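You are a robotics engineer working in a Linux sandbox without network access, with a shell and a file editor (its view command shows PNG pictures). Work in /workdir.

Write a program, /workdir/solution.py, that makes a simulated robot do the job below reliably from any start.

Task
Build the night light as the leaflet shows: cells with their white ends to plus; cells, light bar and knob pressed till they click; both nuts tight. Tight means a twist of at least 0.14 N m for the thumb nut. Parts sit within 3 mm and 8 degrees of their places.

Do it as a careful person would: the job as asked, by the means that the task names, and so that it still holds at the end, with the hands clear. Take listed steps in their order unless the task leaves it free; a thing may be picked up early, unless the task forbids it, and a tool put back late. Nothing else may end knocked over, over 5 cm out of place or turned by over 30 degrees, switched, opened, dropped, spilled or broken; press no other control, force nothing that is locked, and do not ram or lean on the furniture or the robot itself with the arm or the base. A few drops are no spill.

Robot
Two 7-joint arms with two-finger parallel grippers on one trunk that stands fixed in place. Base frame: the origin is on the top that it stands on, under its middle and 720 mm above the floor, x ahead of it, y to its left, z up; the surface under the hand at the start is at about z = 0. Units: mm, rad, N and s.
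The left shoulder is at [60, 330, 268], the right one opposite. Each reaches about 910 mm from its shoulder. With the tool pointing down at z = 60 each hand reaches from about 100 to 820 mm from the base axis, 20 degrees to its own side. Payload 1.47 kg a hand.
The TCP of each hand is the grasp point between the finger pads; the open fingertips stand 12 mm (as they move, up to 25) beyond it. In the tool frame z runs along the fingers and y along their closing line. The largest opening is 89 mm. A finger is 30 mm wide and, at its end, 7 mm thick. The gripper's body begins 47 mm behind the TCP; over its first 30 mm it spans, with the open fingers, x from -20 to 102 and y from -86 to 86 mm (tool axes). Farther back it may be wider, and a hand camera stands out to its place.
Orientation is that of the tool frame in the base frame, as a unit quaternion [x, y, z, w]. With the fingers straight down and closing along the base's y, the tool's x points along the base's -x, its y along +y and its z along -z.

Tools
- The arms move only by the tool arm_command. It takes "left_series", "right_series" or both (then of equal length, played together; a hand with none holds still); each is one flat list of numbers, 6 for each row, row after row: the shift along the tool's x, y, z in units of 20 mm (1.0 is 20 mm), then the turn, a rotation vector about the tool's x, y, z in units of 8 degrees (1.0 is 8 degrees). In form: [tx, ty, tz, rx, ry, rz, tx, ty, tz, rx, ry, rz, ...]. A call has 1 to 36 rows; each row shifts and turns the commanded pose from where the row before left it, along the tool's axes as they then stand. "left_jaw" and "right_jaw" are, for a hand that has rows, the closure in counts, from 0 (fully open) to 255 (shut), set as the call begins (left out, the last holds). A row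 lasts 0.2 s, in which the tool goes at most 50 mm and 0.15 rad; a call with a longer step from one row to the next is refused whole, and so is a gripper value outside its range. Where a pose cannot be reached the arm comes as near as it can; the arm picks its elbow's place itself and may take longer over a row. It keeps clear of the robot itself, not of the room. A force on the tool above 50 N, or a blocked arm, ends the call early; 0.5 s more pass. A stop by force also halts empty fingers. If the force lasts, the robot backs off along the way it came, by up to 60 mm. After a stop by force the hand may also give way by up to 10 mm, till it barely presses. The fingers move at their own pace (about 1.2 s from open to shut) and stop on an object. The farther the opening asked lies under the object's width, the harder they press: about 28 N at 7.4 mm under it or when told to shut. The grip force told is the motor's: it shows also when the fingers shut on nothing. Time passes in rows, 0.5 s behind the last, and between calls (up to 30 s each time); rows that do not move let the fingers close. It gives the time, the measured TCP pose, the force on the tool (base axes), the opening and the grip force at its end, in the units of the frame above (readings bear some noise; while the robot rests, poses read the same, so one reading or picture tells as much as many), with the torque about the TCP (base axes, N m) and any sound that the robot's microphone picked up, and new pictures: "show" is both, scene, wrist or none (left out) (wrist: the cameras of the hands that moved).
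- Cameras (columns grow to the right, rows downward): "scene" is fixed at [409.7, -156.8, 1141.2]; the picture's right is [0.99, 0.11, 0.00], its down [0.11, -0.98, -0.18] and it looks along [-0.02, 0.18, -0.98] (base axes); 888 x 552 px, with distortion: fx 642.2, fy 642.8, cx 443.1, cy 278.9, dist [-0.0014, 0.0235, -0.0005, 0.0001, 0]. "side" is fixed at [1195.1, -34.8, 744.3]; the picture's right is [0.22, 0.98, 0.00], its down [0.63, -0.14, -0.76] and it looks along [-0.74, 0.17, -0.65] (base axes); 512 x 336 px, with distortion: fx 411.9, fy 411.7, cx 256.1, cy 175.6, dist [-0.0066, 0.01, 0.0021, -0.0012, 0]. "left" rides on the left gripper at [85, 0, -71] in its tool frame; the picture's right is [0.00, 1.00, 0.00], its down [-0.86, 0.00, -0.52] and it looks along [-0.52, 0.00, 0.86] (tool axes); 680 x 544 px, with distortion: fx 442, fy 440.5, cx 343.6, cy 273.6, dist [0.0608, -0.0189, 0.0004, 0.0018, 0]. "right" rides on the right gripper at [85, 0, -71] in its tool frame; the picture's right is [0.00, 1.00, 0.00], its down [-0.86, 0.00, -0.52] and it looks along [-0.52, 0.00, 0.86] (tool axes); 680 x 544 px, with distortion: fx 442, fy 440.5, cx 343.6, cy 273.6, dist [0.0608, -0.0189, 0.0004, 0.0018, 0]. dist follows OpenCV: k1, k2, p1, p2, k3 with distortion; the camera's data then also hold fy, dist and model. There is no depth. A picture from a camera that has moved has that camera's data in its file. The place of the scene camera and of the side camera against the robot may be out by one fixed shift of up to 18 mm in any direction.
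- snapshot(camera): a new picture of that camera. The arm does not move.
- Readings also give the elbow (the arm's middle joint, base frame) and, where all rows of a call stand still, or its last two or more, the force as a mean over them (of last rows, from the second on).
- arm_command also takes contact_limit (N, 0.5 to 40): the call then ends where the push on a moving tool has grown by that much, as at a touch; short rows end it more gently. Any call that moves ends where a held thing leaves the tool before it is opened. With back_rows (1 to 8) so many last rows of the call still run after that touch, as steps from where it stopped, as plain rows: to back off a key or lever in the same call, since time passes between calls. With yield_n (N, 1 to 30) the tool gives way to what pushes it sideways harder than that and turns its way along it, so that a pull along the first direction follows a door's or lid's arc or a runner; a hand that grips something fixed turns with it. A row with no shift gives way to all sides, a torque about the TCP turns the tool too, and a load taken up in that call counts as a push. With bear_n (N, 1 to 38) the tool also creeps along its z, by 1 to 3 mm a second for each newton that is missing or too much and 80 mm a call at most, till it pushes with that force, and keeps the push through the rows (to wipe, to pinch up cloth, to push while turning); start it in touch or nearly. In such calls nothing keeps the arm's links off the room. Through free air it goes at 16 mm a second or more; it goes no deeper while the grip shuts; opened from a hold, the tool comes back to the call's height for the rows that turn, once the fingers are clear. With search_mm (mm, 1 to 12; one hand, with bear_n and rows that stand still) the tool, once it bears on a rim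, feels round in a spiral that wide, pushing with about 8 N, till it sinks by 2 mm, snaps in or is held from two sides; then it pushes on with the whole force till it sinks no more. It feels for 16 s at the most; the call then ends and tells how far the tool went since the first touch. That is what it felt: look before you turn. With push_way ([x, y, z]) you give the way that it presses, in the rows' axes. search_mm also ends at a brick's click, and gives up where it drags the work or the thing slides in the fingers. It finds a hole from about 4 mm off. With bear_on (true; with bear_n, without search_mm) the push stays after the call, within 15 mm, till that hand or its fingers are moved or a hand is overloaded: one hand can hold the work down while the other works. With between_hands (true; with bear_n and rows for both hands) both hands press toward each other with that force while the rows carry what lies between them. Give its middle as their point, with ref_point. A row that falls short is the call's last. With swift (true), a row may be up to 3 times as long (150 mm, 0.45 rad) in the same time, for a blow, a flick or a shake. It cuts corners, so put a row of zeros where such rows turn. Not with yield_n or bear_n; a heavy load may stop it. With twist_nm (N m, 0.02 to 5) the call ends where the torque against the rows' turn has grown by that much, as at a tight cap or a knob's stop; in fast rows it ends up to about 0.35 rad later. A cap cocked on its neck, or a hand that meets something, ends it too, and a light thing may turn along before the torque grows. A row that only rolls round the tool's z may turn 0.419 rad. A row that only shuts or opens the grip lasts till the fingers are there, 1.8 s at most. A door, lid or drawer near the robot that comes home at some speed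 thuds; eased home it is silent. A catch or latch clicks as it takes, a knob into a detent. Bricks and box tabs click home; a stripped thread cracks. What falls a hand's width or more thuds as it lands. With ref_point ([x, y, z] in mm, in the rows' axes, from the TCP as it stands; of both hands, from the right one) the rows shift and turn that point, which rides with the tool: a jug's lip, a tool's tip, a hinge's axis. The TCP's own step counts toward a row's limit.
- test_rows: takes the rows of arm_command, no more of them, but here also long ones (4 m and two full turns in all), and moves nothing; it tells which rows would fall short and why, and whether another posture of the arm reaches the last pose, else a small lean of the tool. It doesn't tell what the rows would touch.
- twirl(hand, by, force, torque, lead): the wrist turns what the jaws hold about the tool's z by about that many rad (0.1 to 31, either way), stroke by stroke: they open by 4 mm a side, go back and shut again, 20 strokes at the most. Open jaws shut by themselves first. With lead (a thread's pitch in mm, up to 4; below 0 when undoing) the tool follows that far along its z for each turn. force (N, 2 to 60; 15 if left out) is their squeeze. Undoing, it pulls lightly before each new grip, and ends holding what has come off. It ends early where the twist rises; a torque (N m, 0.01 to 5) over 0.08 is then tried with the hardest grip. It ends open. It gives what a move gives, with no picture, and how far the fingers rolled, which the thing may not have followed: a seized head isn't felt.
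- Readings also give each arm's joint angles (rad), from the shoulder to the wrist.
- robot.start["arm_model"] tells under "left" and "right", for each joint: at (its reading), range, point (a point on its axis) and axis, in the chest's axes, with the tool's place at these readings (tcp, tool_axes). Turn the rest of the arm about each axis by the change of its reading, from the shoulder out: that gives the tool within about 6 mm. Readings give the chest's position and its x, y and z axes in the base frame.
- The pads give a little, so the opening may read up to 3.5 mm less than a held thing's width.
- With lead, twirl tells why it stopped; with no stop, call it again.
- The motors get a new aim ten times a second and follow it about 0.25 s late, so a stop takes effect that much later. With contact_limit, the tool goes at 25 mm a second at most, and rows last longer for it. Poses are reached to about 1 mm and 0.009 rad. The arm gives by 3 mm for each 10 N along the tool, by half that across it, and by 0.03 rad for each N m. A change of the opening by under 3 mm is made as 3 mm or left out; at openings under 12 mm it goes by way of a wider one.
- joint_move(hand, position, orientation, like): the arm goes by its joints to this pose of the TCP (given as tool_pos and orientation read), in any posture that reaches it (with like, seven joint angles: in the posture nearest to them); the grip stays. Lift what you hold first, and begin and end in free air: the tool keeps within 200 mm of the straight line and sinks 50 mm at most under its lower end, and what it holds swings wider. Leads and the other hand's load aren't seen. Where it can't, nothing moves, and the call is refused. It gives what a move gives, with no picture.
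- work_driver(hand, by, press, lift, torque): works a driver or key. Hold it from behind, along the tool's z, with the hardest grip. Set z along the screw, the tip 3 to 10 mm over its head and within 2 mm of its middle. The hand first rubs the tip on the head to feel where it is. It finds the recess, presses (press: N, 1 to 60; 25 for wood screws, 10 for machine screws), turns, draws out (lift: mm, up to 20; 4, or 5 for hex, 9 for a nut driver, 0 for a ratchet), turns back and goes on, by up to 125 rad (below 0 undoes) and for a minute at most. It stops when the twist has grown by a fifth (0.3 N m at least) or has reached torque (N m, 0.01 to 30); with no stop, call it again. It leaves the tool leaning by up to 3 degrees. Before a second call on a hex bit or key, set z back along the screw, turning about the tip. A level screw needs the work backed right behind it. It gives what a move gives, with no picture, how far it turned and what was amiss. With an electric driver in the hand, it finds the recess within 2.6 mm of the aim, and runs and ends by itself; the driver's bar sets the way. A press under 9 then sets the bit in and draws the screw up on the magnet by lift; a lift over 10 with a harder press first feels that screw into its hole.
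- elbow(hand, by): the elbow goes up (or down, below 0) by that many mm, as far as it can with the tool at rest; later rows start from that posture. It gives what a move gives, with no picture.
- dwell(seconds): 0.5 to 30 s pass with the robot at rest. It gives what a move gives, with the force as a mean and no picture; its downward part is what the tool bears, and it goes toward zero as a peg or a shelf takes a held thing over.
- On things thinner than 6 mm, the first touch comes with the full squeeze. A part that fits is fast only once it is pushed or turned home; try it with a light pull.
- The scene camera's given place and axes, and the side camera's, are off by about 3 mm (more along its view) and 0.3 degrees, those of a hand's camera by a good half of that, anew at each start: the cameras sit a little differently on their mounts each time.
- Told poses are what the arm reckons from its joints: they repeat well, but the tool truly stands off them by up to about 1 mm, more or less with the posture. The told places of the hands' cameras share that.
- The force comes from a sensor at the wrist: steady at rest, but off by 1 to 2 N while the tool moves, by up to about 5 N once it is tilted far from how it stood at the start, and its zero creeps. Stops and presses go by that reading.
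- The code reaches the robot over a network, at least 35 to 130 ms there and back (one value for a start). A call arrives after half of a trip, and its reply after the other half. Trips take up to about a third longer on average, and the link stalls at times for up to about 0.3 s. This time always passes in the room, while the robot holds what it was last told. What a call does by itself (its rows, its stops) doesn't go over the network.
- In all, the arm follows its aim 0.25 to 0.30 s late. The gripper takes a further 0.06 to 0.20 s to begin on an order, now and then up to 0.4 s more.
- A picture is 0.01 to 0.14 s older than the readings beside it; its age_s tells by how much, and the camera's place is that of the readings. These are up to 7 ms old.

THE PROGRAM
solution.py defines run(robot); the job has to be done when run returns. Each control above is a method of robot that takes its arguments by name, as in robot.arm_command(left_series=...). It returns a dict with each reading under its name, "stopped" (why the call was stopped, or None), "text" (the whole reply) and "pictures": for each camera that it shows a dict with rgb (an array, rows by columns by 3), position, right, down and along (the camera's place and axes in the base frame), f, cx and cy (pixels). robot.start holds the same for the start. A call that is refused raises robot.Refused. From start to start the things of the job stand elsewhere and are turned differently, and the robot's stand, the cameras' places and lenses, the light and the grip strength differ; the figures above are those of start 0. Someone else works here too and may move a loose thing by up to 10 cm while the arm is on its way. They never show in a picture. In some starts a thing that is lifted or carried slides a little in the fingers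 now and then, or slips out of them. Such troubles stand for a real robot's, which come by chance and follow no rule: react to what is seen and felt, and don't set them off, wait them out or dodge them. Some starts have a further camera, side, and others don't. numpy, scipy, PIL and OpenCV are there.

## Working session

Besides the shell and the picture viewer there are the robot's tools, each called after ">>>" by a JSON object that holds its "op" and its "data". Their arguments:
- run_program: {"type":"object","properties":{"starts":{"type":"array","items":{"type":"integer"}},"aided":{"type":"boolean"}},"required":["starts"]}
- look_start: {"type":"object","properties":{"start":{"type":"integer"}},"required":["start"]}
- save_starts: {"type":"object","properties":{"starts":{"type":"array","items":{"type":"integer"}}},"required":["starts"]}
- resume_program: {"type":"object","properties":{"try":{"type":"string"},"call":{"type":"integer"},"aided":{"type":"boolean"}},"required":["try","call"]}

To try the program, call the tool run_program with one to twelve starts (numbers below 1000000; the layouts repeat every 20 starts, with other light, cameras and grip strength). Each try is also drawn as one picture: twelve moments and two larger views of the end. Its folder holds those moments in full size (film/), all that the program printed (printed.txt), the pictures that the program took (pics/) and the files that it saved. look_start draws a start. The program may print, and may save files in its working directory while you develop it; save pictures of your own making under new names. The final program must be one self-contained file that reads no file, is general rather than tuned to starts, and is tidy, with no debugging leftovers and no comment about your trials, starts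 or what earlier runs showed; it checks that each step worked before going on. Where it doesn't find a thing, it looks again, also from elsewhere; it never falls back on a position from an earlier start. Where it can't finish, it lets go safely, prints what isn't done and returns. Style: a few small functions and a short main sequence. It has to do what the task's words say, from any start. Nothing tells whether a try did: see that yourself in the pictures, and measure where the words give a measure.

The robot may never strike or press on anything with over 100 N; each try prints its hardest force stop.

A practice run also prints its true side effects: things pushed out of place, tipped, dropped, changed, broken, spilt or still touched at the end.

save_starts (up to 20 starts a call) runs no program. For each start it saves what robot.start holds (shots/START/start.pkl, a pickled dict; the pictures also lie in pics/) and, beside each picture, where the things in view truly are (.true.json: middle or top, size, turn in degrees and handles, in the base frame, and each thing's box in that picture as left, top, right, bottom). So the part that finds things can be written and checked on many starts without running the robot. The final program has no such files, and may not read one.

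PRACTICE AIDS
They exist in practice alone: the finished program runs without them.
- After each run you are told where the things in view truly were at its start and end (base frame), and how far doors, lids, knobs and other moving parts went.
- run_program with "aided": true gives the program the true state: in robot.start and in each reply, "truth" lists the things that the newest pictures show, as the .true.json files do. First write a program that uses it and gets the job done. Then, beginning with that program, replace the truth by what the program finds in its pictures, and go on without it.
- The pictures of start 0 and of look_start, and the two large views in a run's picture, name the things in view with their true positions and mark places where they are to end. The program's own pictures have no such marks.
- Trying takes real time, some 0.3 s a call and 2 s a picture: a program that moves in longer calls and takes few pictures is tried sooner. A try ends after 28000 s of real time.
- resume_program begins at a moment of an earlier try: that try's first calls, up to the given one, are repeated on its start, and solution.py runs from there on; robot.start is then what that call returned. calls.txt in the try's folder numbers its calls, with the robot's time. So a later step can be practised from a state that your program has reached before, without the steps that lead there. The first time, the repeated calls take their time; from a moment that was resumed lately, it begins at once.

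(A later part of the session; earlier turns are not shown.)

```bash
cd /workdir; cat src/f_steps.py
```

```text
# ---------------------------------------------------------------------------------------------------------- handling

def grips(width, height, beyond, offsets=(0,), tilts=(0,), rolls=(0,), yaws=(0, pi)):
    """Grips across a part, as cost, width and tool frame; the fingertips go so far beyond a point at that height."""
    def grip(yaw, offset, tilt, roll):
        aside = np.clip(offset, -12, 12)
        point = apply(pose(turn=(0, 0, yaw)), (offset - aside, 0, height))
        depth = beyond + 0.27 * width * abs(roll) - tip_reach(width)
        tool = downward(point, yaw, tilt) @ pose(turn=(roll, 0, 0)) @ pose((aside, 0, depth))
        return abs(offset) / 15 + 4 * abs(tilt) + 3 * abs(roll), width, tool

    return [grip(*choice) for choice in product(yaws, offsets, tilts, rolls)]


def either_way(*values):
    return [0, *values, *-np.array(values)]


def righting_grips(width, height):
    """Grips on a round part from any side, costed by how far from upright the hand can set it down."""
    def cost(offset, tilt):
        return abs(offset) / 15 + 15 * max(0, tilt - 1.15, -0.7 - tilt)

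    return [(cost(offset, tilt), *grips(width, height, 4, [offset], [tilt])[0][1:])
            for offset, tilt in product(either_way(4, 8), np.arange(-2.8, 3.3, 0.2))]


def clutching_grips(part):
    """Grips from above on a small part as it lies, across whichever direction it is narrow enough in."""
    options = []
    for turn in ROUND:
        frame = inv(part.frame) @ pose(part.middle) @ turn
        across = apply(inv(frame), part.kind.surface)[:, 1]
        frame = frame @ pose((0, (across.min() + across.max()) / 2, 0))
        options += [(cost, width, frame @ grip) for cost, width, grip in grips(
            np.ptp(across), 0, 3, either_way(6, 12), either_way(0.3), yaws=[0]) if width < NARROW]
    return options


def face_grips(height):
    """Grips on a panel from above, with the fingertips at that height or, at a cost, higher up."""
    return [(extra / 5, *grip[1:]) for extra in (0, 10, 18) for grip in grips(4, height + extra, 0)]


def corner_grips(kind):
    """Grips on a panel's faces, at its outermost corner in any direction."""
    frames = [pose(turn=(0, angle, 0)) for angle in np.arange(12) * pi / 6]
    corners = [kind.surface[(kind.surface @ frame[:3, 2]).argmax()] * (1, 0, 1) for frame in frames]
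    return [(cost, 4, pose(corner) @ frame @ grip) for corner, frame in zip(corners, frames)
            for cost, beyond in ((3, 18), (12, 10)) for _, _, grip in grips(4, 0, beyond)]


def passing_grips(flip, width, height, beyond):
    """Grips near either end of a part that lies overturned so, which leave its middle free for the other hand."""
    options = grips(width, height, beyond, (55, -55), rolls=either_way(0.25))
    return [(cost, width, inv(flip) @ grip) for cost, _, grip in options]


# turns leave a part the same; grips serve to build it in, spare grips only to move it to a free spot, and passing grips
# to hand it over; entry is how far above its seat it may first meet something, and slack how far it rests unpressed.
Handling = namedtuple("Handling", "turns entry slack grips spare passing", defaults=[[]])
ROUND = [pose(turn=(0, 0, angle)) for angle in np.arange(24) * pi / 12]
ROLLED = [pose((0, 0, 6.9), (angle, 0, 0)) @ pose((0, 0, -6.9)) for angle in either_way(0.15)]
TAB_GRIPS = [(4 * lift, TAB, face @ pose(turn=(pi / 2, 0, 0)) @ downward((0, -9, lift - 2 + tip_reach(TAB)), yaw))
             for lift, face, yaw in product((0.5, 1.2, 1.9), BOTH_WAYS, (pi / 2, -pi / 2))]
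HANDLING = {
    CELL: Handling(
        ROLLED, entry=13, slack=8.5,
        grips=grips(13.8, 6.9, 3.5, either_way(6, 12), either_way(0.15, 0.3)),
        spare=[*grips(13.8, 6.9, 3.5, either_way(18, 26, 31), either_way(0.3)),
               *grips(13.8, 6.9, -0.5, either_way(8), (0.4, -0.4)),
               *grips(49, 6.9, 3.5, either_way(4, 9, 13), either_way(0.25, 0.5), yaws=(pi / 2, -pi / 2))]),
    BAR: Handling(
        BOTH_WAYS, entry=8, slack=6,
        grips=grips(35.8, 9.9, 4.3, either_way(15, 30), either_way(0.15), either_way(0.2, 0.4), [0]),
        spare=grips(35.8, 9.9, 4.3, either_way(45, 58, 70)[1:], either_way(0.15), either_way(0.2, 0.4), [0]),
        passing=passing_grips(BAR_FLIP, 35.8, 3.15, 1.7)),
    COVER: Handling(
        [np.eye(4)], entry=49, slack=2,
        grips=grips(59, 26, 10, either_way(15)),
        spare=grips(59, 30, 5, either_way(35)),
        passing=[grip for way in zip(COVER_FLIPS, (38, 59, 38), (46, 26, 46)) for grip in passing_grips(*way, 8)]),
    NUT: Handling(
        ROUND, entry=11, slack=7, grips=grips(22, 9.5, 4.5, either_way(4, 8), yaws=[0]), spare=righting_grips(22, 9.5)),
    KNOB: Handling(
        ROUND, entry=11, slack=5, grips=grips(21, 9, 4, either_way(4, 8), yaws=[0]), spare=righting_grips(21, 8)),
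    **{kind: Handling(
        [np.eye(4)], entry=13, slack=2.5, grips=face_grips(height), spare=corner_grips(kind), passing=TAB_GRIPS)
       for kind, height in zip(PANELS, (18, 55, 88))},
}
MEETING_SPOTS = [(480, 0, 170), (540, -60, 220), (440, -80, 300)]
NARROW = 30
Plan = namedtuple("Plan", "cost arm widths gap grip take_turn put_turn", defaults=[None] * 6)


def rate_tool(bench, tool, gaps, thing):
    """The cost of closing the fingers with the tool at this frame, for leaning and for being near other things."""
    lean, room = pi - lean_of(tool), 4 * (lean_of(tool) > pi - 1)
    for gap, back in zip((*gaps, gaps[0]), (0, 0, 20)):
        room = room > 0.3 and bench.room([Thing(hand_kind(round(gap)), tool @ pose((0, 0, -back)))], room, thing)
    return (4 - room) ** 2 / 3 + 3 * lean + 10 * max(0, lean - 0.3) if room > 0.3 else np.inf


def cheapest(bench, tools, gaps, thing):
    """For each arm, the cost and the index of the cheapest among these tool frames."""
    best = {arm: (np.inf, 0) for arm in bench.arms}
    rated = [(rate_tool(bench, tool, gaps, thing) + bench.whim(), n) for n, tool in enumerate(tools)]
    for (cost, n), arm in product(sorted(rated), best):
        if cost < best[arm][0]:
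            best[arm] = min(best[arm], (cost + bench.strain(arm, tools[n]), n))
    return best


def plan_grip(bench, thing, choices, target=None):
    """The best of these grips for taking the thing and putting it at the target.

    With no target it is only taken, and a small part may then turn its narrowest side to the fingers.
    """
    handling, best = HANDLING[thing.kind], Plan(np.inf)
    options = [(cost + extra, width, width + play, grip)
               for play, extra in ((13, 0), (7, 1.5), (4.5, 6)) for cost, width, grip in choices]
    for cost, width, gap, grip in sorted(options, key=first):
        if cost > best.cost:
            break
        least = 13.8 if target is None and thing.kind in SMALL and width < NARROW else width
        takes = cheapest(bench, [thing.frame @ turn @ grip for turn in handling.turns], (gap, least), thing)
        puts = dict.fromkeys(takes, (0, 0))
        if target is not None and cost + min(takes.values())[0] < best.cost:
            tools = [raised(target, handling.slack) @ turn @ grip for turn in handling.turns]
            puts = cheapest(bench, tools, (width + 8, width), thing)
        for arm in bench.arms:
            total = cost + takes[arm][0] + puts[arm][0] + 0.7 * (arm is not bench.out)
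            if total < best.cost:
                turns = handling.turns[takes[arm][1]], handling.turns[puts[arm][1]]
                best = Plan(total, arm, (least, width), gap, grip, *turns)
    return best


def plan_removal(bench, part):
    """The best grip for just taking the part away from where it lies."""
    handling = HANDLING[part.kind]
    plan = plan_grip(bench, part, handling.grips + handling.spare)
    return plan_grip(bench, part, clutching_grips(part)) if part.kind in SMALL and not plan.arm else plan


def take(bench, thing, plan):
    """Closes the fingers on the thing, from close by and after a last look at it."""
    arm, name = plan.arm, thing.kind.name
    belief = stiffness((3, 3, 0.5), (0.01, 0.01, 0.03), arm.tool)
    thing.frame, support = fit(thing.kind, thing.frame, belief, [arm.look()], bench.others(thing))
    if support < FAINT:
        raise Trouble(f"the {name} is not where it was")
    goal = thing.frame @ plan.take_turn @ plan.grip
    arm.reach(goal @ pose((0, 0, -26 if thing.kind in (COVER, *PANELS) else -16)))
    if arm.touch(goal[:3, 2] * (inv(arm.tool) @ goal)[2, 3]):
        arm.move(arm.aim @ pose((0, 0, -0.7)))
    deep_enough = (inv(arm.tool) @ goal)[2, 3] < 2.5
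    if deep_enough:
        arm.grip(0)
    if not deep_enough or not plan.widths[0] - 4 < arm.gap < plan.widths[1] + 2:
        arm.grip(plan.gap)
        arm.move(goal @ pose((0, 0, -45)))
        raise Trouble(f"the {name} was not caught")
    in_hand = inv(arm.tool) @ thing.frame @ plan.take_turn
    arm.held, arm.taken_at = thing, arm.aim
    arm.grasp = moved(in_hand, (0, -apply(in_hand, thing.kind.middle)[1], 0))


def pick(bench, thing, plan):
    """Takes the thing and lifts it."""
    arm = plan.arm
    arm.grip(plan.gap)
    bench.travel(arm, thing.frame @ plan.take_turn @ plan.grip @ pose((0, 0, -45)))
    take(bench, thing, plan)
    arm.move(arm.aim @ pose((0, 0, -20)), 4)
    arm.move(arm.aim @ pose((0, 0, -30)))


def free_spot(bench, arm, wanted):
    """A tool frame that has the held part on a free spot of the board, as little askew as the hand can turn it.

    Unless it is itself the part that is wanted, it is kept well away from that one.
    """
    def askew(tilt):
        frame = downward((0, 0, 0), 0, tilt) @ held.frame
        return (abs(frame[2, 0]) if held.kind is CELL else lean_of(frame)) + abs(tilt) / 9

    held = Thing(arm.held.kind, arm.grasp)
    tilt = min(np.arange(-0.4, 0.86, 0.05), key=askew)
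    spots = apply(bench.board.frame, grid(np.arange(-250, 251, 25), np.arange(-110, 111, 22), [0]))
    spots = sorted(spots, key=lambda spot: norm(spot - (440, 0, 0)) + norm(spot - arm.tool[:3, 3]) / 2)
    for (clearing, strain), spot in product(zip(CLEARINGS, (3, 6, 99)), spots):
        if bench.room([Thing(clearing, pose(spot))], 4) < 4:
            continue
        tools = [downward((0, 0, 0), yaw, tilt) for yaw in np.arange(12) * pi / 6]
        for tool in sorted(tools, key=lambda tool: angle_between(arm.tool, tool)):
            lowest = min(part.surface[:, 2].min() for part in arm.hand(tool))
            tool = moved(tool, (*(spot - apply(tool, held.middle))[:2], BOARD_TOP - lowest))
            hand = arm.hand(raised(tool, 8), arm.gap + 10)
            is_apart = wanted is arm.held or hand[1].room_to(wanted, 30) >= 30
            if is_apart and bench.room(hand, 7) >= 7 and bench.strain(arm, tool) < strain:
                return tool
    raise Trouble("there is no free spot")


def release(arm):
    """Opens the fingers a little and draws them back."""
    arm.held.frame, arm.held = arm.tool @ arm.grasp, None
    arm.grip(max(arm.gap + 10, 14))
    arm.move(arm.aim @ pose((0, 0, -55)))


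def set_down(bench, arm, tool):
    """Lowers the held part till it rests, with the tool near this frame, and lets go."""
    bench.travel(arm, raised(tool, 35))
    arm.reach(raised(tool, 18))
    arm.touch((0, 0, -22))
    release(arm)


def rate_meeting(bench, giver, giving, taking):
    """The cost of having both tools at these frames, or infinity where the arms would come near each other."""
    arms, tools = (giver, bench.partner(giver)), (giving, taking)
    if taking[2, 2] > 0.2 or taking[1, 2] * giver.inward > -0.3:
        return np.inf
    cost = sum(bench.strain(arm, tool) for arm, tool in zip(arms, tools))
    if cost == np.inf or cdist(*(arm.links(bench.posture(arm, tool)) for arm, tool in zip(arms, tools))).min() < 130:
        return np.inf
    hands = [Thing(hand_kind(round(OPEN)), tool) for tool in tools]
    return cost - hands[0].room_to(hands[1], 6) - bench.room([*giver.hand(giving), hands[1]], 25)


def plan_handover(bench, giver, target):
    """The best tool frame for holding an overturned part out, and the plan for the hand that takes it to the target."""
    handling, taker, options = HANDLING[giver.held.kind], bench.partner(giver), []
    plans = [Plan(bench.strain(taker, target @ turn @ grip), taker, (width, width), width + 16, turn @ grip, np.eye(4))
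             for cost, width, grip in handling.grips for turn in handling.turns if cost == 0]
    for place, yaw, lean, roll in product(MEETING_SPOTS, either_way(0.5), (pi / 4, pi / 2), np.arange(4) * pi / 2):
        giving = downward(place, yaw) @ pose(turn=(giver.inward * lean, 0, 0)) @ pose(turn=(0, 0, roll))
        for plan in plans:
            cost = plan.cost + rate_meeting(bench, giver, giving, giving @ giver.grasp @ plan.grip)
            options.append((cost + abs(yaw) + bench.whim(), giving, plan))
    cost, giving, plan = min(options, key=first)
    if cost == np.inf:
        raise Trouble("the hands cannot meet")
    return giving, plan


def hand_over(bench, giver, target):
    """Passes an overturned part to the other hand, which takes it by its top."""
    part, (giving, plan) = giver.held, plan_handover(bench, giver, target)
    bench.travel(giver, giving)
    part.frame, taker = giver.tool @ giver.grasp, plan.arm
    try:
        taker.grip(plan.gap)
        bench.follow(taker, part.frame @ plan.grip @ pose((0, 0, -45)))
        take(bench, part, plan)
        taker.taken_at, bench.out = target @ plan.grip, taker
        release(giver)
    finally:
        idle = bench.partner(bench.out)
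        bench.follow(idle, idle.parking)


def refit_held(arm, view, grasp):
    """Measures how the part sits in the fingers, which took it with this grasp. A tall one may have slid far down."""
    kind, tool = view.hand.pop().kind, view.hand[0].frame
    along, pitch = (0.15, 0.004) if kind in (NUT, KNOB, *PANELS) else (3, 0.03)
    belief = stiffness((along, 0.4, 2), (0.1 if kind is BAR else 0.005, pitch, 0.004), tool)
    guesses = [tool @ pose((0, 0, slide)) @ grasp for slide in range(0, 36 if kind in (COVER, *PANELS) else 1, 5)]
    frame, support = max((fit(kind, guess, belief, [view], [], (4, 2.5, 1.5, 0.8)) for guess in guesses), key=second)
    if support > FAINT:
        arm.grasp = inv(tool) @ frame
    view.hand.append(Thing(kind, tool @ arm.grasp))
    return support


def tap_rim(arm, tool):
    """Taps the held panel on the rim beside its slot, which shows how far it has slid in the fingers."""
    arm.reach(raised(tool, 16))
    if arm.touch((0, 0, -22)):
        arm.grasp = pose((0, 0, (arm.tool - tool)[2, 3])) @ arm.grasp
    arm.move(raised(arm.tool, 8), 4)


def over_seat(arm, anchor, seat, height, side=0):
    """The tool frame that has the held part so high over its seat, which is given in the anchor's frame."""
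    return raised(anchor.frame @ seat @ pose((0, side, 0)) @ inv(arm.grasp), height)


def sight_seat(bench, arm, anchor, seat, grasp):
    """Measures the anchor and the held part, first from beside the seat and then from right over it."""
    def look_from(tool):
        bench.travel(arm, tool)
        view = arm.look()
        refit_held(arm, view, grasp)
        return view

    def merit(tool):
        return bench.posture(arm, tool) is not None, bench.room(arm.hand(tool), 20), anchor.local(tool[:3, 3])[1]

    entry = HANDLING[arm.held.kind].entry
    sides = [over_seat(arm, anchor, seat, entry + 30) @ pose((0, side, 0)) for side in (-45, 45)]
    view = look_from(max(sides, key=merit))
    if not bench.refit(anchor, [view], reaches=(8, 5, 3, 1.5, 0.8)):
        raise Trouble(f"the {anchor.kind.name} is not where it was")
    bench.refit(anchor, [view, look_from(over_seat(arm, anchor, seat, entry + 14))], reaches=(3, 1.5, 0.8))


def sink(arm, seated, slack):
    """Lowers the tool gently toward that frame, and tells whether it came within the slack."""
    for _ in range(3):
        arm.touch((0, 0, (seated - arm.tool)[2, 3] - 3))
        if (arm.tool - seated)[2, 3] < slack:
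            return True
        arm.push(4)
    return False


def put(bench, arm, anchor, seat):
    """Lowers the held part into its seat and leaves it gripped. Where it does not go in, tries a little aside."""
    kind, handling, grasp = arm.held.kind, HANDLING[arm.held.kind], arm.grasp
    for offset in sorted(grid(*[either_way(1, 2)] * 2), key=norm)[:13]:
        sight_seat(bench, arm, anchor, seat, grasp)
        if kind in PANELS:
            tap_rim(arm, over_seat(arm, anchor, seat, SLOT_DEPTH, 6))
        arm.reach(over_seat(arm, anchor, seat, handling.entry + 5) @ pose((*offset, 0)))
        if sink(arm, over_seat(arm, anchor, seat, 0), handling.slack):
            return
        arm.move(raised(arm.aim, handling.entry + 8), 4)
    raise Trouble(f"the {kind.name} does not go in")


def top_of(thing):
    return thing.surface[:, 2].max()


def come_over(bench, thing, gaps, height):
    """Brings the handiest arm over the thing; returns it, and the tool frame with the fingertips at that height."""
    place = (*thing.middle[:2], height + tip_reach(gaps[1]))
    tools = [downward(place, yaw_of(bench.base.frame) + n * pi / 2) for n in range(4)]
    best = cheapest(bench, tools, gaps, thing)
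    arm = min(best, key=lambda arm: best[arm][0] + 0.7 * (arm is not bench.out))
    if best[arm][0] == np.inf:
        raise Trouble(f"the {thing.kind.name} is out of reach")
    above = raised(tools[best[arm][1]], top_of(thing) - height + 5)
    arm.grip(gaps[0])
    bench.travel(arm, raised(above, 30))
    arm.reach(above)
    return arm, tools[best[arm][1]]


def can_be_gripped(bench, part, frame):
    """Whether the fingers would have room round a small part at this frame, at a bar's end or at a panel's tab."""
    if part.kind in SMALL:
        return bench.room([Thing(CLEARINGS[1], pose((*apply(frame, part.kind.middle)[:2], 4)))], 7, part) >= 7
    options = grips(35.8, 9.9, 6, (55, -55)) if part.kind is BAR else TAB_GRIPS[:4]
    return any(bench.room([Thing(hand_kind(width + 19), frame @ grip)], 1.5, part) >= 1.5 for _, width, grip in options)


def drag(bench, part):
    """Slides the part under the fingertips to where it can be gripped. Tells whether there is such a place."""
    arm, tool = come_over(bench, part, (0, 0), top_of(part) if part.kind in SMALL else part.middle[2] + 2)

    def frees(shift):
        way = [Thing(thing.kind, moved(thing.frame, shift * share + (0, 0, 3)))
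               for share in np.linspace(1, 0.1, 10) for thing in (part, *arm.hand(tool))]
        return can_be_gripped(bench, part, moved(level, shift + (0, 0, 3))) and bench.room(way, 1, part) >= least

    level = levelled(part.frame, BAR.middle, 0) if part.kind is BAR else part.frame
    least = min(1, bench.room([Thing(part.kind, raised(part.frame, 3))], 2, part) - 1)
    shifts = [shift for shift in grid(*[np.arange(-120, 121, 10)] * 2, [0]) if norm(shift) > 15]
    shift = next(filter(frees, sorted(shifts, key=lambda shift: norm(shift) + 20 * bench.whim())), None)
    if shift is not None and arm.touch((0, 0, (tool - arm.tool)[2, 3] - 5)):
        for _ in range(6):
            arm.push(8)
            arm.move(moved(arm.aim, shift / 6), 4)
        arm.push(0)
        part.frame = moved(part.frame, shift)
    arm.move(raised(arm.aim, 45))
    return shift is not None


def press(bench, thing):
    """Presses the part with shut fingers till it clicks."""
    arm, _ = come_over(bench, thing, (0, 0), top_of(thing))
    clicks = arm.clicks
    touched = arm.touch((0, 0, -10))
    for force in range(5, 45 * touched, 5):
        arm.push(force)
        if arm.clicks > clicks and force >= 20:
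            break
    arm.push(5)
    arm.push(0)
    arm.move(raised(arm.aim, 45))
    return touched


def turn_nut(arm):
    """One stroke on a gripped nut, bearing on it to hold the base still. Tells whether the nut is tight."""
    arm.push(10)
    tight = arm.roll(4, 0.12, twist_nm=0.06)
    if tight:
        for force in (10, 18, 22):
            arm.push(force)
        tight = arm.roll(0.8, 0.02, twist_nm=0.2)
    arm.push(0)
    return tight


def tighten(bench, nut):
    """Screws the nut down stroke by stroke, and tells whether it came tight."""
    arm, tool = come_over(bench, nut, (32, 22), bench.base.frame[2, 3] + 54)
    tight, strokes = False, 0 if arm.touch((0, 0, (tool - arm.tool)[2, 3])) else 16
    while strokes and not tight:
        arm.roll(-2 - arm.inward * arm.joints[6])
        arm.reach(moved(arm.aim, (tool - arm.aim)[:3, 3]))
        arm.grip(0)
        strokes = (strokes - 1) * (abs(arm.gap - 21.5) < 2)
        tight = strokes and turn_nut(arm)
        arm.grip(32)
    arm.move(raised(arm.tool, 45))
    return tight


# --------------------------------------------------------------------------------------------------------------- job

STEPS = [
    (CELL, (29.5, 18, 14.1)), (CELL, (-29.5, 18, 14.1)), (BAR, (0, 18, 23)), (COVER, (0, 18, 10)),
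    (NUT, (-84, 18, 48)), (NUT, (84, 18, 48)), (KNOB, (0, -30, 13)),
    *[(kind, (0, y, 40)) for kind, y in zip(PANELS, (3, 18, 33))],
]
FASTEN = {CELL: press, BAR: press, KNOB: press, NUT: tighten}


def height_in_seat(thing, target):
    """How far the part stands above its seat; infinite where it is not in the seat's mouth, or the wrong way round."""
    miss = thing.middle - apply(target, thing.kind.middle)
    askew = min(angle_between(target @ turn, thing.frame) for turn in HANDLING[thing.kind].turns)
    return miss[2] if norm(miss[:2]) < 2.8 and askew < 0.25 and -3 < miss[2] < HANDLING[thing.kind].slack else np.inf


def move_aside(bench, thing):
    """Takes the part to a free spot, or first the loose part that keeps the fingers from it, or else drags it."""
    near = [part for kind in (*SMALL, BAR, COVER) for part in bench.loose(kind) if part.room_to(thing, 25) < 25]
    for part in dict.fromkeys([thing, *sorted(near, key=lambda part: part.room_to(thing, 25))]):
        plan, is_flat = plan_removal(bench, part), part.kind in PANELS and abs(part.frame[2, 1]) > 0.8
        if plan.arm:
            pick(bench, part, plan)
            set_down(bench, plan.arm, free_spot(bench, plan.arm, thing))
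        if plan.arm or ((is_flat or part.kind is BAR) and drag(bench, part)):
            return
    if thing.kind not in SMALL or not drag(bench, thing):
        raise Trouble(f"no grip was found for the {thing.kind.name}")


def bring(bench, thing, seat):
    """Puts the part in its seat; where it is awkward to grip as that needs, it is only moved aside."""
    target, handling = bench.base.frame @ seat, HANDLING[thing.kind]
    plan, passing = plan_grip(bench, thing, handling.grips, target), plan_grip(bench, thing, handling.passing)
    if passing.cost + 10 < plan.cost:
        plan = passing
    elif plan.cost > (20 if thing.kind in PANELS else 5) and plan.cost >= plan_removal(bench, thing).cost + 5:
        return move_aside(bench, thing)
    pick(bench, thing, plan)
    if plan is passing:
        hand_over(bench, plan.arm, target)
    put(bench, bench.out, bench.base, seat @ plan.put_turn)
    bench.out.grasp = bench.out.grasp @ inv(plan.put_turn)
    return release(bench.out)


def let_go(bench):
    """Puts a part that is still in the fingers back in its stand or where it was taken, or else down where it is."""
    arm = bench.out
    if not (arm and arm.held):
        return
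    try:
        arm.move(raised(arm.tool, 40), 5)
        if arm.held.kind in PANELS and arm.grasp[2, 2] < -0.95:
            put(bench, arm, bench.board, STANDS[PANELS.index(arm.held.kind)])
            release(arm)
        else:
            set_down(bench, arm, arm.taken_at)
    except Trouble:
        if arm.held:
            arm.touch((0, 0, -arm.tool[2, 3]))
            release(arm)


def install(bench, kind, seat):
    """Brings a part of this kind to its seat and fastens it, till a look shows it there."""
    thing, fastened, bench.setbacks = bench.next_part(kind), False, 0
    for attempt in range(18):
        try:
            if attempt and fastened is None:
                bench.locate(bench.base)
            bench.locate(thing)
            height = height_in_seat(thing, bench.base.frame @ seat)
            if height < 2.5 and (fastened or kind not in FASTEN):
                return bench.build_in(thing)
            if height < np.inf and kind in FASTEN:
                fastened = FASTEN[kind](bench, thing)
            else:
                fastened = False
                bring(bench, thing, seat)
        except Trouble as trouble:
            print(trouble)
            let_go(bench)
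            fastened, bench.setbacks = None, bench.setbacks + 1
            if bench.setbacks > 5:
                break
    raise Trouble(f"the {kind.name} could not be put in its place")


def run(robot):
    bench, to_do = Bench(robot), list(STEPS)
    try:
        bench.take_stock()
        for kind, place in STEPS:
            install(bench, kind, pose(place))
            to_do.pop(0)
    except (Trouble, robot.Refused) as trouble:
        print(f"{trouble}; not done:", ", ".join(kind.name for kind, _ in to_do))
        let_go(bench)
    try:
        bench.park()
    except Trouble as trouble:
        print(trouble)
```

```bash
cd /workdir; cat dev/dbg.py dev/x_dropC.py dev/e1.py; cat sumr.sh tr.sh res.sh; ls runs | tail -20
```

```text
# ---- debugging appendix (not part of the final program)
import time as _time, traceback as _tb, pickle as _pk
_LOG = open("log.txt", "w", buffering=1)
_S = dict(calls=0, clock=0.0, truth={}, views=[], t0=_time.time())
_NAMES = {'board': 'board', 'leaflet': 'leaflet', 'base': 'light base', 'light bar': 'bar', 'thumb nut': 'nut'}
def _f(a, n=1): return '[' + ' '.join(f'{x:.{n}f}' for x in np.ravel(a)) + ']'
def _log(*a): print(f"#{_S['calls']} {_S['clock']:.0f}s", *a, file=_LOG)
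def _fr(kind, F): return f"{_f(apply(F, kind.middle))} yaw {np.degrees(np.arctan2(-F[0,1], F[1,1])):.1f} lean {np.degrees(lean_of(F)):.1f}"
def _vs(kind, F):
    c = [t for t in _S['truth'].get(_NAMES.get(kind.name, kind.name), [])]
    if not c: return ''
    t = min(c, key=lambda t: norm(t['centre'] - apply(F, kind.middle)))
    return f" | d {_f(apply(F, kind.middle) - t['centre'])} yaw {t['yaw']:.0f} tilt {t['tilt']}"
class _Robot:
    def __init__(s, robot): s.r = robot; s.start = robot.start; s.note(robot.start)
    def note(s, r):
        _S['clock'] = r.get('clock', _S['clock'])
        for k in ('board', 'leaflet', 'light base', 'cover', 'bar', 'nut', 'cell', 'knob', 'forest panel', 'mountain panel', 'sun panel'):
            c = [t for t in r.get('truth', []) if k in t['name'].replace('night light kit', 'kit')]
            if c: _S['truth'][k] = c
    def __getattr__(s, name):
        def call(**k):
            _S['calls'] += 1
            try: r = getattr(s.r, name)(**k)
            except s.r.Refused as e:
                _log('REFUSED', name, e); raise
            s.note(r)
            x = ' | '.join(l for l in r['text'].split('\n') if l and not l.startswith(('left_', 'right_', 'chest', 'clock', 'left joints', 'right joints', 'picture')))
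            if x and (r['stopped'] or 'heard' in x or 'reach' in x): _log('    >>', x[:200])
            return r
        return s.r.Refused if name == 'Refused' else call
def _wrap(owner, name, after):
    g = globals(); f = g[name] if owner is None else getattr(owner, name)
    def w(*a, **k):
        t = _time.process_time(); r = f(*a, **k); m = after(r, *a, **k)
        dt = _time.process_time() - t
        if m: _log(m + (f' ({dt:.0f} cpu)' if dt > 3 else ''))
        return r
    if owner is None: g[name] = w
    else: setattr(owner, name, w)
def _st(a): return f"{a.side[0]} {_f(a.tool[:3,3])} gap {a.gap} F {_f(a.force - a.zero)} Mz {a.moment[2]}"
_wrap(None, 'search', lambda r, kind, views, others: f"search {kind.name} {r[0][1]:.2f} {_fr(kind, r[0][0].frame)}{_vs(kind, r[0][0].frame)}")
_settle = settle
def settle(kind, guesses, views, others, reaches):
    r = _settle(kind, guesses, views, others, reaches); _S['support'] = r[1]; _S['found'] = r[0].frame; return r
_wrap(Bench, 'refit', lambda r, b, t, views, *a, **k: f"  refit {t.kind.name} n{len(views)} {_S['support']:.2f} {_fr(t.kind, _S['found'])}{_vs(t.kind, _S['found'])}")
_fit = fit
def fit(*a, **k):
    r = _fit(*a, **k); _S['fit'] = r; return r
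_wrap(None, 'refit_held', lambda r, a, v, g: f"  held {r:.2f} in tool {_f(apply(a.grasp, a.held.kind.middle))} turn {_f(np.degrees(turn_of(a.grasp @ inv(_S['held0']))))} {_fr(a.held.kind, v.hand[1].frame)}{_vs(a.held.kind, v.hand[1].frame)}")
_wrap(None, 'plan_grip', lambda r, b, t, c, *a: c and f"plan {t.kind.name} {'direct' if a else 'passing' if c is HANDLING[t.kind].passing else 'detour'} {r.cost:.1f} " + (f"{r.arm.side} gap {r.gap:.0f} grip {_f(r.grip[:3,3])} z {_f(r.grip[:3,2],2)} tool z {_f((t.frame @ r.take_turn @ r.grip)[:3,2],2)}" if r.arm else ''))
_wrap(None, 'release', lambda r, a: "released")
_wrap(None, 'height_in_seat', lambda r, t, T: f"seat? {t.kind.name} {r:.1f} miss {_f(t.middle - apply(T, t.kind.middle))}")
def _picked(r, b, t, p):
    a = p.arm; _S['held0'] = a.grasp; return f"picked {t.kind.name} last look {_S['fit'][1]:.2f} {_fr(t.kind, t.frame)} in tool {_f(apply(a.grasp, t.kind.middle))} gap {a.gap} F {_f(a.force - a.zero)}"
_wrap(None, 'take', _picked)
_wrap(None, 'tap_rim', lambda r, a, t: f"   tapped {_f(apply(a.grasp, a.held.kind.middle))}")
_wrap(None, 'drag', lambda r, *a: f'dragged {r}')
_wrap(None, 'hand_over', lambda r, *a: 'handed over')
_wrap(Bench, 'follow', lambda r, b, a, g: f"   go {a.side[0]} {_f(g[:3,3],0)} q {_f(a.joints)} links {b.link_room(a, a.joints):.0f}")
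_wrap(Arm, 'reach', lambda r, a, g: f"   reach err {_f((a.tool - g)[:3,3])} {_st(a)}")
_wrap(Arm, 'touch', lambda r, a, s: f"   touch {r} {_st(a)}")
_wrap(Arm, 'push', lambda r, a, f: f"   push {f} {_st(a)}")
_wrap(Arm, 'roll', lambda r, a, ang, *x, **k: f"   roll {ang:.2f} {r} yaw {yaw_of(a.tool):.2f} j1 {a.joints[0]:.1f} j7 {a.joints[6]:.2f} links {_S['bench'].link_room(a, a.joints):.0f} {_st(a)}")
_wrap(Arm, 'calibrate', lambda r, a, v: f"calibrate {_f((a.camera - CAMERA)[:3,3], 2)} {_S['fit'][1]:.2f}")
_wrap(None, 'install', lambda r, b, k, *a: f"=== DONE {k.name}")
def _kn(k): return k.name + ('/c' if k is COVERED_BASE else '')
def _looked(v, a):
    _S['views'].append(dict(call=_S['calls'], side=a.side, frame=v.frame, tool=a.tool, gap=a.gap, held=a.held and (_kn(a.held.kind), a.grasp),
        things=[(_kn(t.kind), t.frame) for t in _S['bench'].others()], truth=a.reply.get('truth')))
    _pk.dump(_S['views'], open('views.pkl', 'wb'))
_wrap(Arm, 'look', _looked)
_wrap(Bench, '__init__', lambda r, b, robot: _S.update(bench=b))
_Ti = Trouble.__init__
def _ti(s, m): _log('!!! TROUBLE', m, _S.get('shut') if 'caught' in m else ''); _Ti(s, m)
_wrap(Arm, 'grip', lambda r, a, g: _S.update(shut=a.gap) if g == 0 else None)
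Trouble.__init__ = _ti
_run = run
def run(robot):
    try: _run(_Robot(robot))
    except Exception:
        _log(_tb.format_exc()); print('CRASH', _tb.format_exc()[-300:])
    _log(f'END real {_time.time() - _S["t0"]:.0f} cpu {_time.process_time():.0f}')

# ---- drop drill: lets each part fall several times on its way, to exercise the recovery
_put, _dropped = put, {}
_DROP = {CELL: 1, BAR: 4, COVER: 1, NUT: 4, KNOB: 2}
def put(bench, arm, anchor, seat):
    thing = arm.held
    if _dropped.get(thing, 0) >= _DROP.get(thing.kind, 0) or anchor is not bench.base: return _put(bench, arm, anchor, seat)
    _dropped[thing] = _dropped.get(thing, 0) + 1; rng = np.random.default_rng(int(abs(arm.tool[:3, 3].sum()) * 1000))
    goal = raised(anchor.frame @ seat @ inv(arm.grasp), HANDLING[thing.kind].entry + 30) @ pose((0, rng.choice((-45, 45, 0)), 0))
    q = bench.posture(arm, goal); f = rng.uniform(0.35, 1.0)
    if q is None: return _put(bench, arm, anchor, seat)
    mid = arm.chain(arm.joints + f * (q - arm.joints))[2]; mid = raised(mid, max(0, max(goal[2, 3], arm.tool[2, 3], 95) - mid[2, 3]))
    while bench.room(arm.hand(mid), 14) < 14: mid = raised(mid, 10)
    bench.travel(arm, mid)
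    d = (goal - mid)[:3, 3] * (1, 1, 0) + (.01, 0, 0); d = inv(mid)[:3, :3] @ d / norm(d) * rng.uniform(2, 14)
    if bench.room(arm.hand(mid @ pose(3 * d)), 8) < 8: d = d * 0
    arm.held = None; thing.frame = raised(arm.tool @ arm.grasp, (arm.taken_at - arm.tool)[2, 3])
    arm.send([np.r_[d, 0, 0, 0]] * 3, arm.gap + 8); arm.aim = arm.tool; arm.send([STILL] * 5)
    bench.setbacks -= 1; _S['again'] = True
    raise Trouble(f"DRILL dropped {thing.kind.name} at {_f(mid[:3, 3], 0)} base {_f(bench.base.local(mid[:3, 3]), 0)}")
STEPS = [*STEPS[:4], (NUT, (84, 18, 52)), STEPS[6]]
FASTEN[NUT] = lambda bench, nut: True
_install = install
def install(bench, kind, seat):
    try:
        try: _install(bench, kind, seat)
        except Trouble:
            if bench.setbacks > 5: raise
            _log('!!! TROUBLE out of attempts'); _install(bench, kind, seat)
    except Trouble as t:
        print('FAILED', t)
        if kind in (COVER, BAR): raise
import builtins
def print(*a, **k):
    if k or "FAILED" in a or "CRASH" in a: builtins.print(*a, **k)
from cases import *
import off
kind=eval(sys.argv[1]); rng=np.random.default_rng(0); out={}; bad=[]; _s=settle; L={}
def st(*a): L['r']=_s(*a); return L['r']
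off.settle=st
for r,vs,T,t,c,mine in cases(kind,sys.argv[2:] or R37):
    b=bench_with(T); U=pose(turn=(0,0,np.arctan2(mine.frame[1,0],mine.frame[0,0]))); th=Thing(kind,moved(U,c+rng.normal(0,2,3)-apply(U,kind.middle))); b.things.append(th)
    if not all(v.shows(c) for v in vs): continue
    b.refit(th,vs,b.rest_guesses(th)); f,s=L['r']; tl=t['tilt']; d=f.middle-c; dl=0 if kind is CELL else np.degrees(lean_of(f.frame))-tl
    cls='up' if tl<25 or kind is CELL else 'flip' if tl>150 else 'side'; out.setdefault(cls,[]).append((s,*abs(d),abs(dl)))
    if s<.5 or norm(d)>3.5 or abs(dl)>(12 if kind in SMALL else 5): bad.append(f"{r[-3:]}#{vs[1].call} t{tl} s{s:.2f} d{norm(d):.0f} l{dl:.0f}")
for k,v in out.items(): v=np.array(v); print(kind.name,k,len(v),'median',np.median(v,0).round(2),'min s',v[:,0].min().round(2))
print(len(bad),'; '.join(bad))
#!/bin/bash
# one line of troubles per start of a run
for d in runs/$1_start*; do echo "== ${d##*start}: $(grep -E 'TROUBLE|DONE|dragged|Traceback' $d/log.txt | sed -E 's/ [0-9]+s !!! TROUBLE//; s/ [0-9]+s === DONE/ OK/; s/ \([0-9]+ cpu\)//; s/ [0-9]+s dragged/ drag/; s/DRILL dropped (.*) at.*/v \1/; s/the //g; s/light //; s/thumb //' | awk '{c=$1; $1=""; if ($0!=p) printf "%s%s;", c, $0; else printf "+"; p=$0}')"; done
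#!/bin/bash
# tr.sh RUN_START from_pattern nlines
grep -Ev "${4:-go [rl] |reach err|touch|push|roll|>> |calibrate|refit board}" runs/$1/log.txt | awk -v p="$2" '$0~p{f=1} f' | cut -c1-200 | head -${3:-30}
#!/bin/bash
# res.sh RUN call from to : build a solution that restores the bench and does STEPS[from:to]
python dev/mkstate.py $1 $2 > dev/x_r2.py
cat >> dev/x_r2.py <<E2
def _run(robot):
    b=restore(robot)
    try:
        for kind,place in STEPS[$3:$4]: install(b,kind,pose(place))
    except Trouble as t: print('FAILED',t); let_go(b)
    b.park()
E2
./mk.sh dev/x_r2.py
037_start105
037_start106
037_start107
037_start108
037_start109
037_start110
037_start111
037_start112
038_start113
038_start114
038_start115
038_start116
038_start117
038_start118
038_start119
038_start121
038_start122
038_start123
038_start125
038_start126
```

```bash
cd /workdir/dev; cat cases.py off.py fake.py | head -120; time python e1.py CELL 038_start113 038_start115 038_start119 038_start122
```

```text
"""close view pairs of recorded aided runs, with the true part"""
import os
os.environ['OMP_NUM_THREADS']=os.environ['OPENBLAS_NUM_THREADS']='1'
from off import *
cv2.setNumThreads(1)
NM={NUT:'nut',BAR:'light bar',CELL:'cell',KNOB:'knob',COVER:'cover'}
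def cases(kind,runs,near=22):
    for r in runs:
        V=rviews(r); seen=[]
        for i in range(5,len(V)-1):
            a,b=V[i-1],V[i]
            if b.call-a.call>4 or a.d['held'] or b.d['held'] or min(a.d['gap'],b.d['gap'])<80 or not b.d['truth']: continue
            for t in b.d['truth']:
                c=np.array(t['centre'],float)
                if NM[kind] in t['name'] and all(norm(v.project(c)[0]-(343,273))*v.project(c)[1]/v.focus<near and v.project(c)[1]<260+kind.radius for v in (a,b)):
                    if sum(norm(c-s)<3 for s in seen)>=2: continue
                    seen.append(c); T=V[i+1].things; mine=min((o for o in T if o.kind is kind),key=lambda o:norm(o.middle-c),default=None)
                    if mine is None: continue
                    yield r,[a,b],[o for o in T if o is not mine],t,c,mine
def bench_with(others):
    b=Bench.__new__(Bench); b.things=list(others); b.arms=[]; b.built=[]; b.board=[t for t in others if t.kind is BOARD][0]; b.base=[t for t in others if t.kind.name=='base'][0]; return b
R37=[f'037_start{s}' for s in range(101,113)]
"""offline helpers: load the program's pieces and the saved pictures"""
import sys,json,glob,re,time,os
sys.path.insert(0,'/workdir')
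exec(compile(''.join(open(f).read() for f in sorted(glob.glob('/workdir/src/*.py'))),'all','exec'),globals())
from mont import mont
CAM=np.eye(4); s_=0.517; c_=np.sqrt(1-s_**2)
CAM[:3,:3]=np.column_stack([(0,1,0),(-c_,0,-s_),(-s_,0,c_)]); CAM[:3,3]=(85,0,-70.5)
def rundir(r): return glob.glob(f'/workdir/runs/{r:03d}_*')[0] if isinstance(r,int) else '/workdir/runs/'+r
def pic(r,name):
    d=rundir(r); j=json.load(open(f'{d}/pics/{name}.json')); j['rgb']=cv2.imread(f'{d}/pics/{name}.png')[:,:,::-1].copy(); return j
def mkview(r,name,gap=89,shift=(0,0,0)):
    j=pic(r,name); F=np.eye(4); F[:3,:3]=Rotation.from_matrix(np.column_stack([j['right'],j['down'],j['along']])).as_matrix(); F[:3,3]=j['position']
    tool=F@inv(CAM); v=View(j,moved(F,tool[:3,:3]@shift),[Thing(hand_kind(gap),tool)]); v.name=name; v.tool=tool; return v
def shots(s):
    tags=[l.split('[')[0][5:].strip() for l in open(f'/workdir/runs/008_start{s}/printed.txt') if l.startswith('SHOT')]
    p=sorted(f.split('/')[-1][:-4] for f in glob.glob(f'/workdir/runs/008_start{s}/pics/*.png') if not f.split('/')[-1].startswith('000'))
    return list(zip(tags,p))
def truths(s):
    out={}
    for f in glob.glob(f'/workdir/shots/{s%20}/pics/*.true.json')+glob.glob(f'/workdir/shots/{s%20+20}/pics/*.true.json'):
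        for t in json.load(open(f))['things']: out[(t['name'],tuple(t['centre']))]=t
    return list(out.values())
def draw(v,things,sc=1.5,gain=1.0,only=None):
    im=cv2.undistort(v.rgb[:,:,::-1],v.lens,v.distortion); im=cv2.convertScaleAbs(cv2.resize(im,None,fx=sc,fy=sc,interpolation=cv2.INTER_CUBIC),alpha=gain)
    for t in (only or things):
        i,p,n=outline(v,t,[o for o in list(things)+list(v.hand) if o is not t])
        for q in (v.project(p)[0]+.5)*sc-.5: cv2.circle(im,(int(round(q[0]*8)),int(round(q[1]*8))),6,(255,0,255),-1,cv2.LINE_AA,3)
    return im
def yawd(F): return np.degrees(np.arctan2(F[1,0],F[0,0]))
def tilt_of(F): return np.degrees(np.arccos(np.clip(F[2,2],-1,1)))
STARTS=(41,42,45,46,48,50,51,54,55,57)
def calib(r,names):
    vs=[View(pic(r,n),CAM.copy(),[]) for n in names]
    F,s=fit(OPEN_FINGERS,np.eye(4),stiffness((3,3,3),(1e-5,)*3),vs,[],(5,4,3,2,1,.6))
    return -F[:3,3],s
def load(s):
    r=f'008_start{s}'; sh=shots(s); cal={c:calib(r,[p for t,p in sh[:6] if c in p]) for c in ('left','right')}
    return [(t,mkview(r,p,shift=cal[p[4:]][0])) for t,p in sh],cal
import pickle
KINDS={k.name:k for k in (BOARD,LEAFLET,BASE,COVER,BAR,CELL,KNOB,NUT,*PANELS,TABLE,STAND,UNSEEN,BERTH)}
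KINDS['base/c']=COVERED_BASE
def rviews(r):
    out=[]
    names=sorted((f.split('/')[-1][:-4] for f in glob.glob(rundir(r)+'/pics/*.png') if '/000_' not in f),key=lambda n:int(n.split('_')[0]))
    for d,name in zip(pickle.load(open(rundir(r)+'/views.pkl','rb')),names):
        hand=[Thing(hand_kind(round(d['gap'])),d['tool'])]+([Thing(KINDS[d['held'][0]],d['tool']@d['held'][1])] if d['held'] else [])
        v=View(pic(r,name),d['frame'],hand); v.d=d; v.call=d['call']; v.things=[Thing(COVERED_BASE if n=='base' and not any(m in ('cell','light bar') for m,_ in d['things']) else KINDS[n],F) for n,F in d['things'] if n in KINDS and n!='unseen']; out.append(v)
    for v in out:
        w=[w for w in out if w.d['side']==v.d['side']]
        if len(w)>2 and w.index(v)<2: v.frame=v.d['tool']@inv(w[-1].d['tool'])@w[-1].frame
    return out
def sheet_of(ims,cols,name='v/a.png'):
    h=max(i.shape[0] for i in ims); w=max(i.shape[1] for i in ims); ims=[cv2.copyMakeBorder(i,0,h-i.shape[0],0,w-i.shape[1],0) for i in ims]
    ims+=[np.zeros_like(ims[0])]*(-len(ims)%cols); cv2.imwrite('/workdir/'+name,np.vstack([np.hstack(ims[i:i+cols]) for i in range(0,len(ims),cols)]))
def crop(v,t,things,r=None,size=420,gain=1.0):
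    p,d=v.project(t.middle); r=(r or t.kind.radius*1.5)*v.focus/d; sc=size/(2*r)
    im=cv2.undistort(v.rgb[:,:,::-1],v.lens,v.distortion); M=np.array([[sc,0,-(p[0]-r)*sc],[0,sc,-(p[1]-r)*sc]])
    im=cv2.convertScaleAbs(cv2.warpAffine(im,M,(size,size),flags=cv2.INTER_CUBIC),alpha=gain)
    i,P,n=outline(v,t,[o for o in list(things)+list(v.hand) if o is not t])
    for q in (v.project(P)[0]-p+r)*sc: cv2.circle(im,(int(round(q[0]*8)),int(round(q[1]*8))),10,(255,0,255),-1,cv2.LINE_AA,3)
    return im
"""kinematic dry run of the planner on true layouts"""
from off import *
import pickle
KN={'board':BOARD,'leaflet':LEAFLET,'light base':BASE,'cover':COVER,'bar':BAR,'cell':CELL,'knob':KNOB,'nut':NUT,**{k.name:k for k in PANELS}}
def true_things(s):
    out=[]
    for t in truths(s):
        k=[v for n,v in KN.items() if n in t['name']][0]; yaw=np.radians(t['yaw']); F=pose(turn=(0,0,yaw))
        if k is BAR and t['tilt']>20: F=F@pose(turn=(np.radians(t['tilt']),0,0))
        if k is KNOB and t['tilt']>20: F=F@pose(turn=(np.radians(t['tilt']),0,0))
        if not any(o.kind is k and norm(o.middle-t['centre'])<5 for o in out): out.append(Thing(k,moved(F,t['centre']-apply(F,k.middle))))
    return out
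class Rb:
    def __init__(s,n): s.start=pickle.load(open(f'/workdir/shots/{n%20}/start.pkl','rb'))
def swing(a,q,g): a.joints=q; a.tool=a.aim=g; N[0]+=1
def move(a,g,*x,**k):
    q=a.solve(g,a.joints)
    if q is not None: a.joints=q
    a.tool=a.aim=g
N=[0]; Arm.swing=swing; Arm.move=move
def look(a):
    class V: frame=a.tool@CAMERA
    return V
Arm.grip=lambda a,g:setattr(a,"gap",g); Arm.look=look; Arm.calibrate=lambda a,v:None
def bench_for(s):
    b=Bench(Rb(s))
    for a in b.arms: a.move(raised(a.tool,380-a.tool[2,3]))
    b.survey(); b.things.pop(); b.things+=true_things(s); b.base=(b.loose(BASE) or [None])[0]; b.board=(b.loose(BOARD) or [0])[0]; return b
def bench_at(r,call):
    s=int(r.split('start')[1]); b=Bench(Rb(s))
    for a in b.arms: a.move(raised(a.tool,380-a.tool[2,3]))
    b.survey(); b.park(); V=pickle.load(open(rundir(r)+'/views.pkl','rb')); d=[v for v in V if v['call']>call][0]
    b.things=[Thing(KINDS[n],F) for n,F in d['things'] if n in KINDS]; b.base=[t for t in b.things if t.kind.name=='base'][0]; b.board=b.loose(BOARD)[0]; return b
def show(p,t): return f"{p.cost:.1f} "+(f"{p.arm.side[0]} gap {p.gap:.0f} at {p.grip[:3,3].round()} z {p.grip[:3,2].round(2)} world {(t.frame@p.take_turn@p.grip)[:3,2].round(2)}" if p.arm else '')
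if __name__=='__main__':
  for s in map(int,sys.argv[1:]):
    b=bench_for(s); out=[]; t0=time.time()
cell up 36 median [0.86 0.36 0.3  0.44 0.  ] min s 0.72
0 
real	0m43.072s
user	0m39.394s
sys	0m1.068s
```

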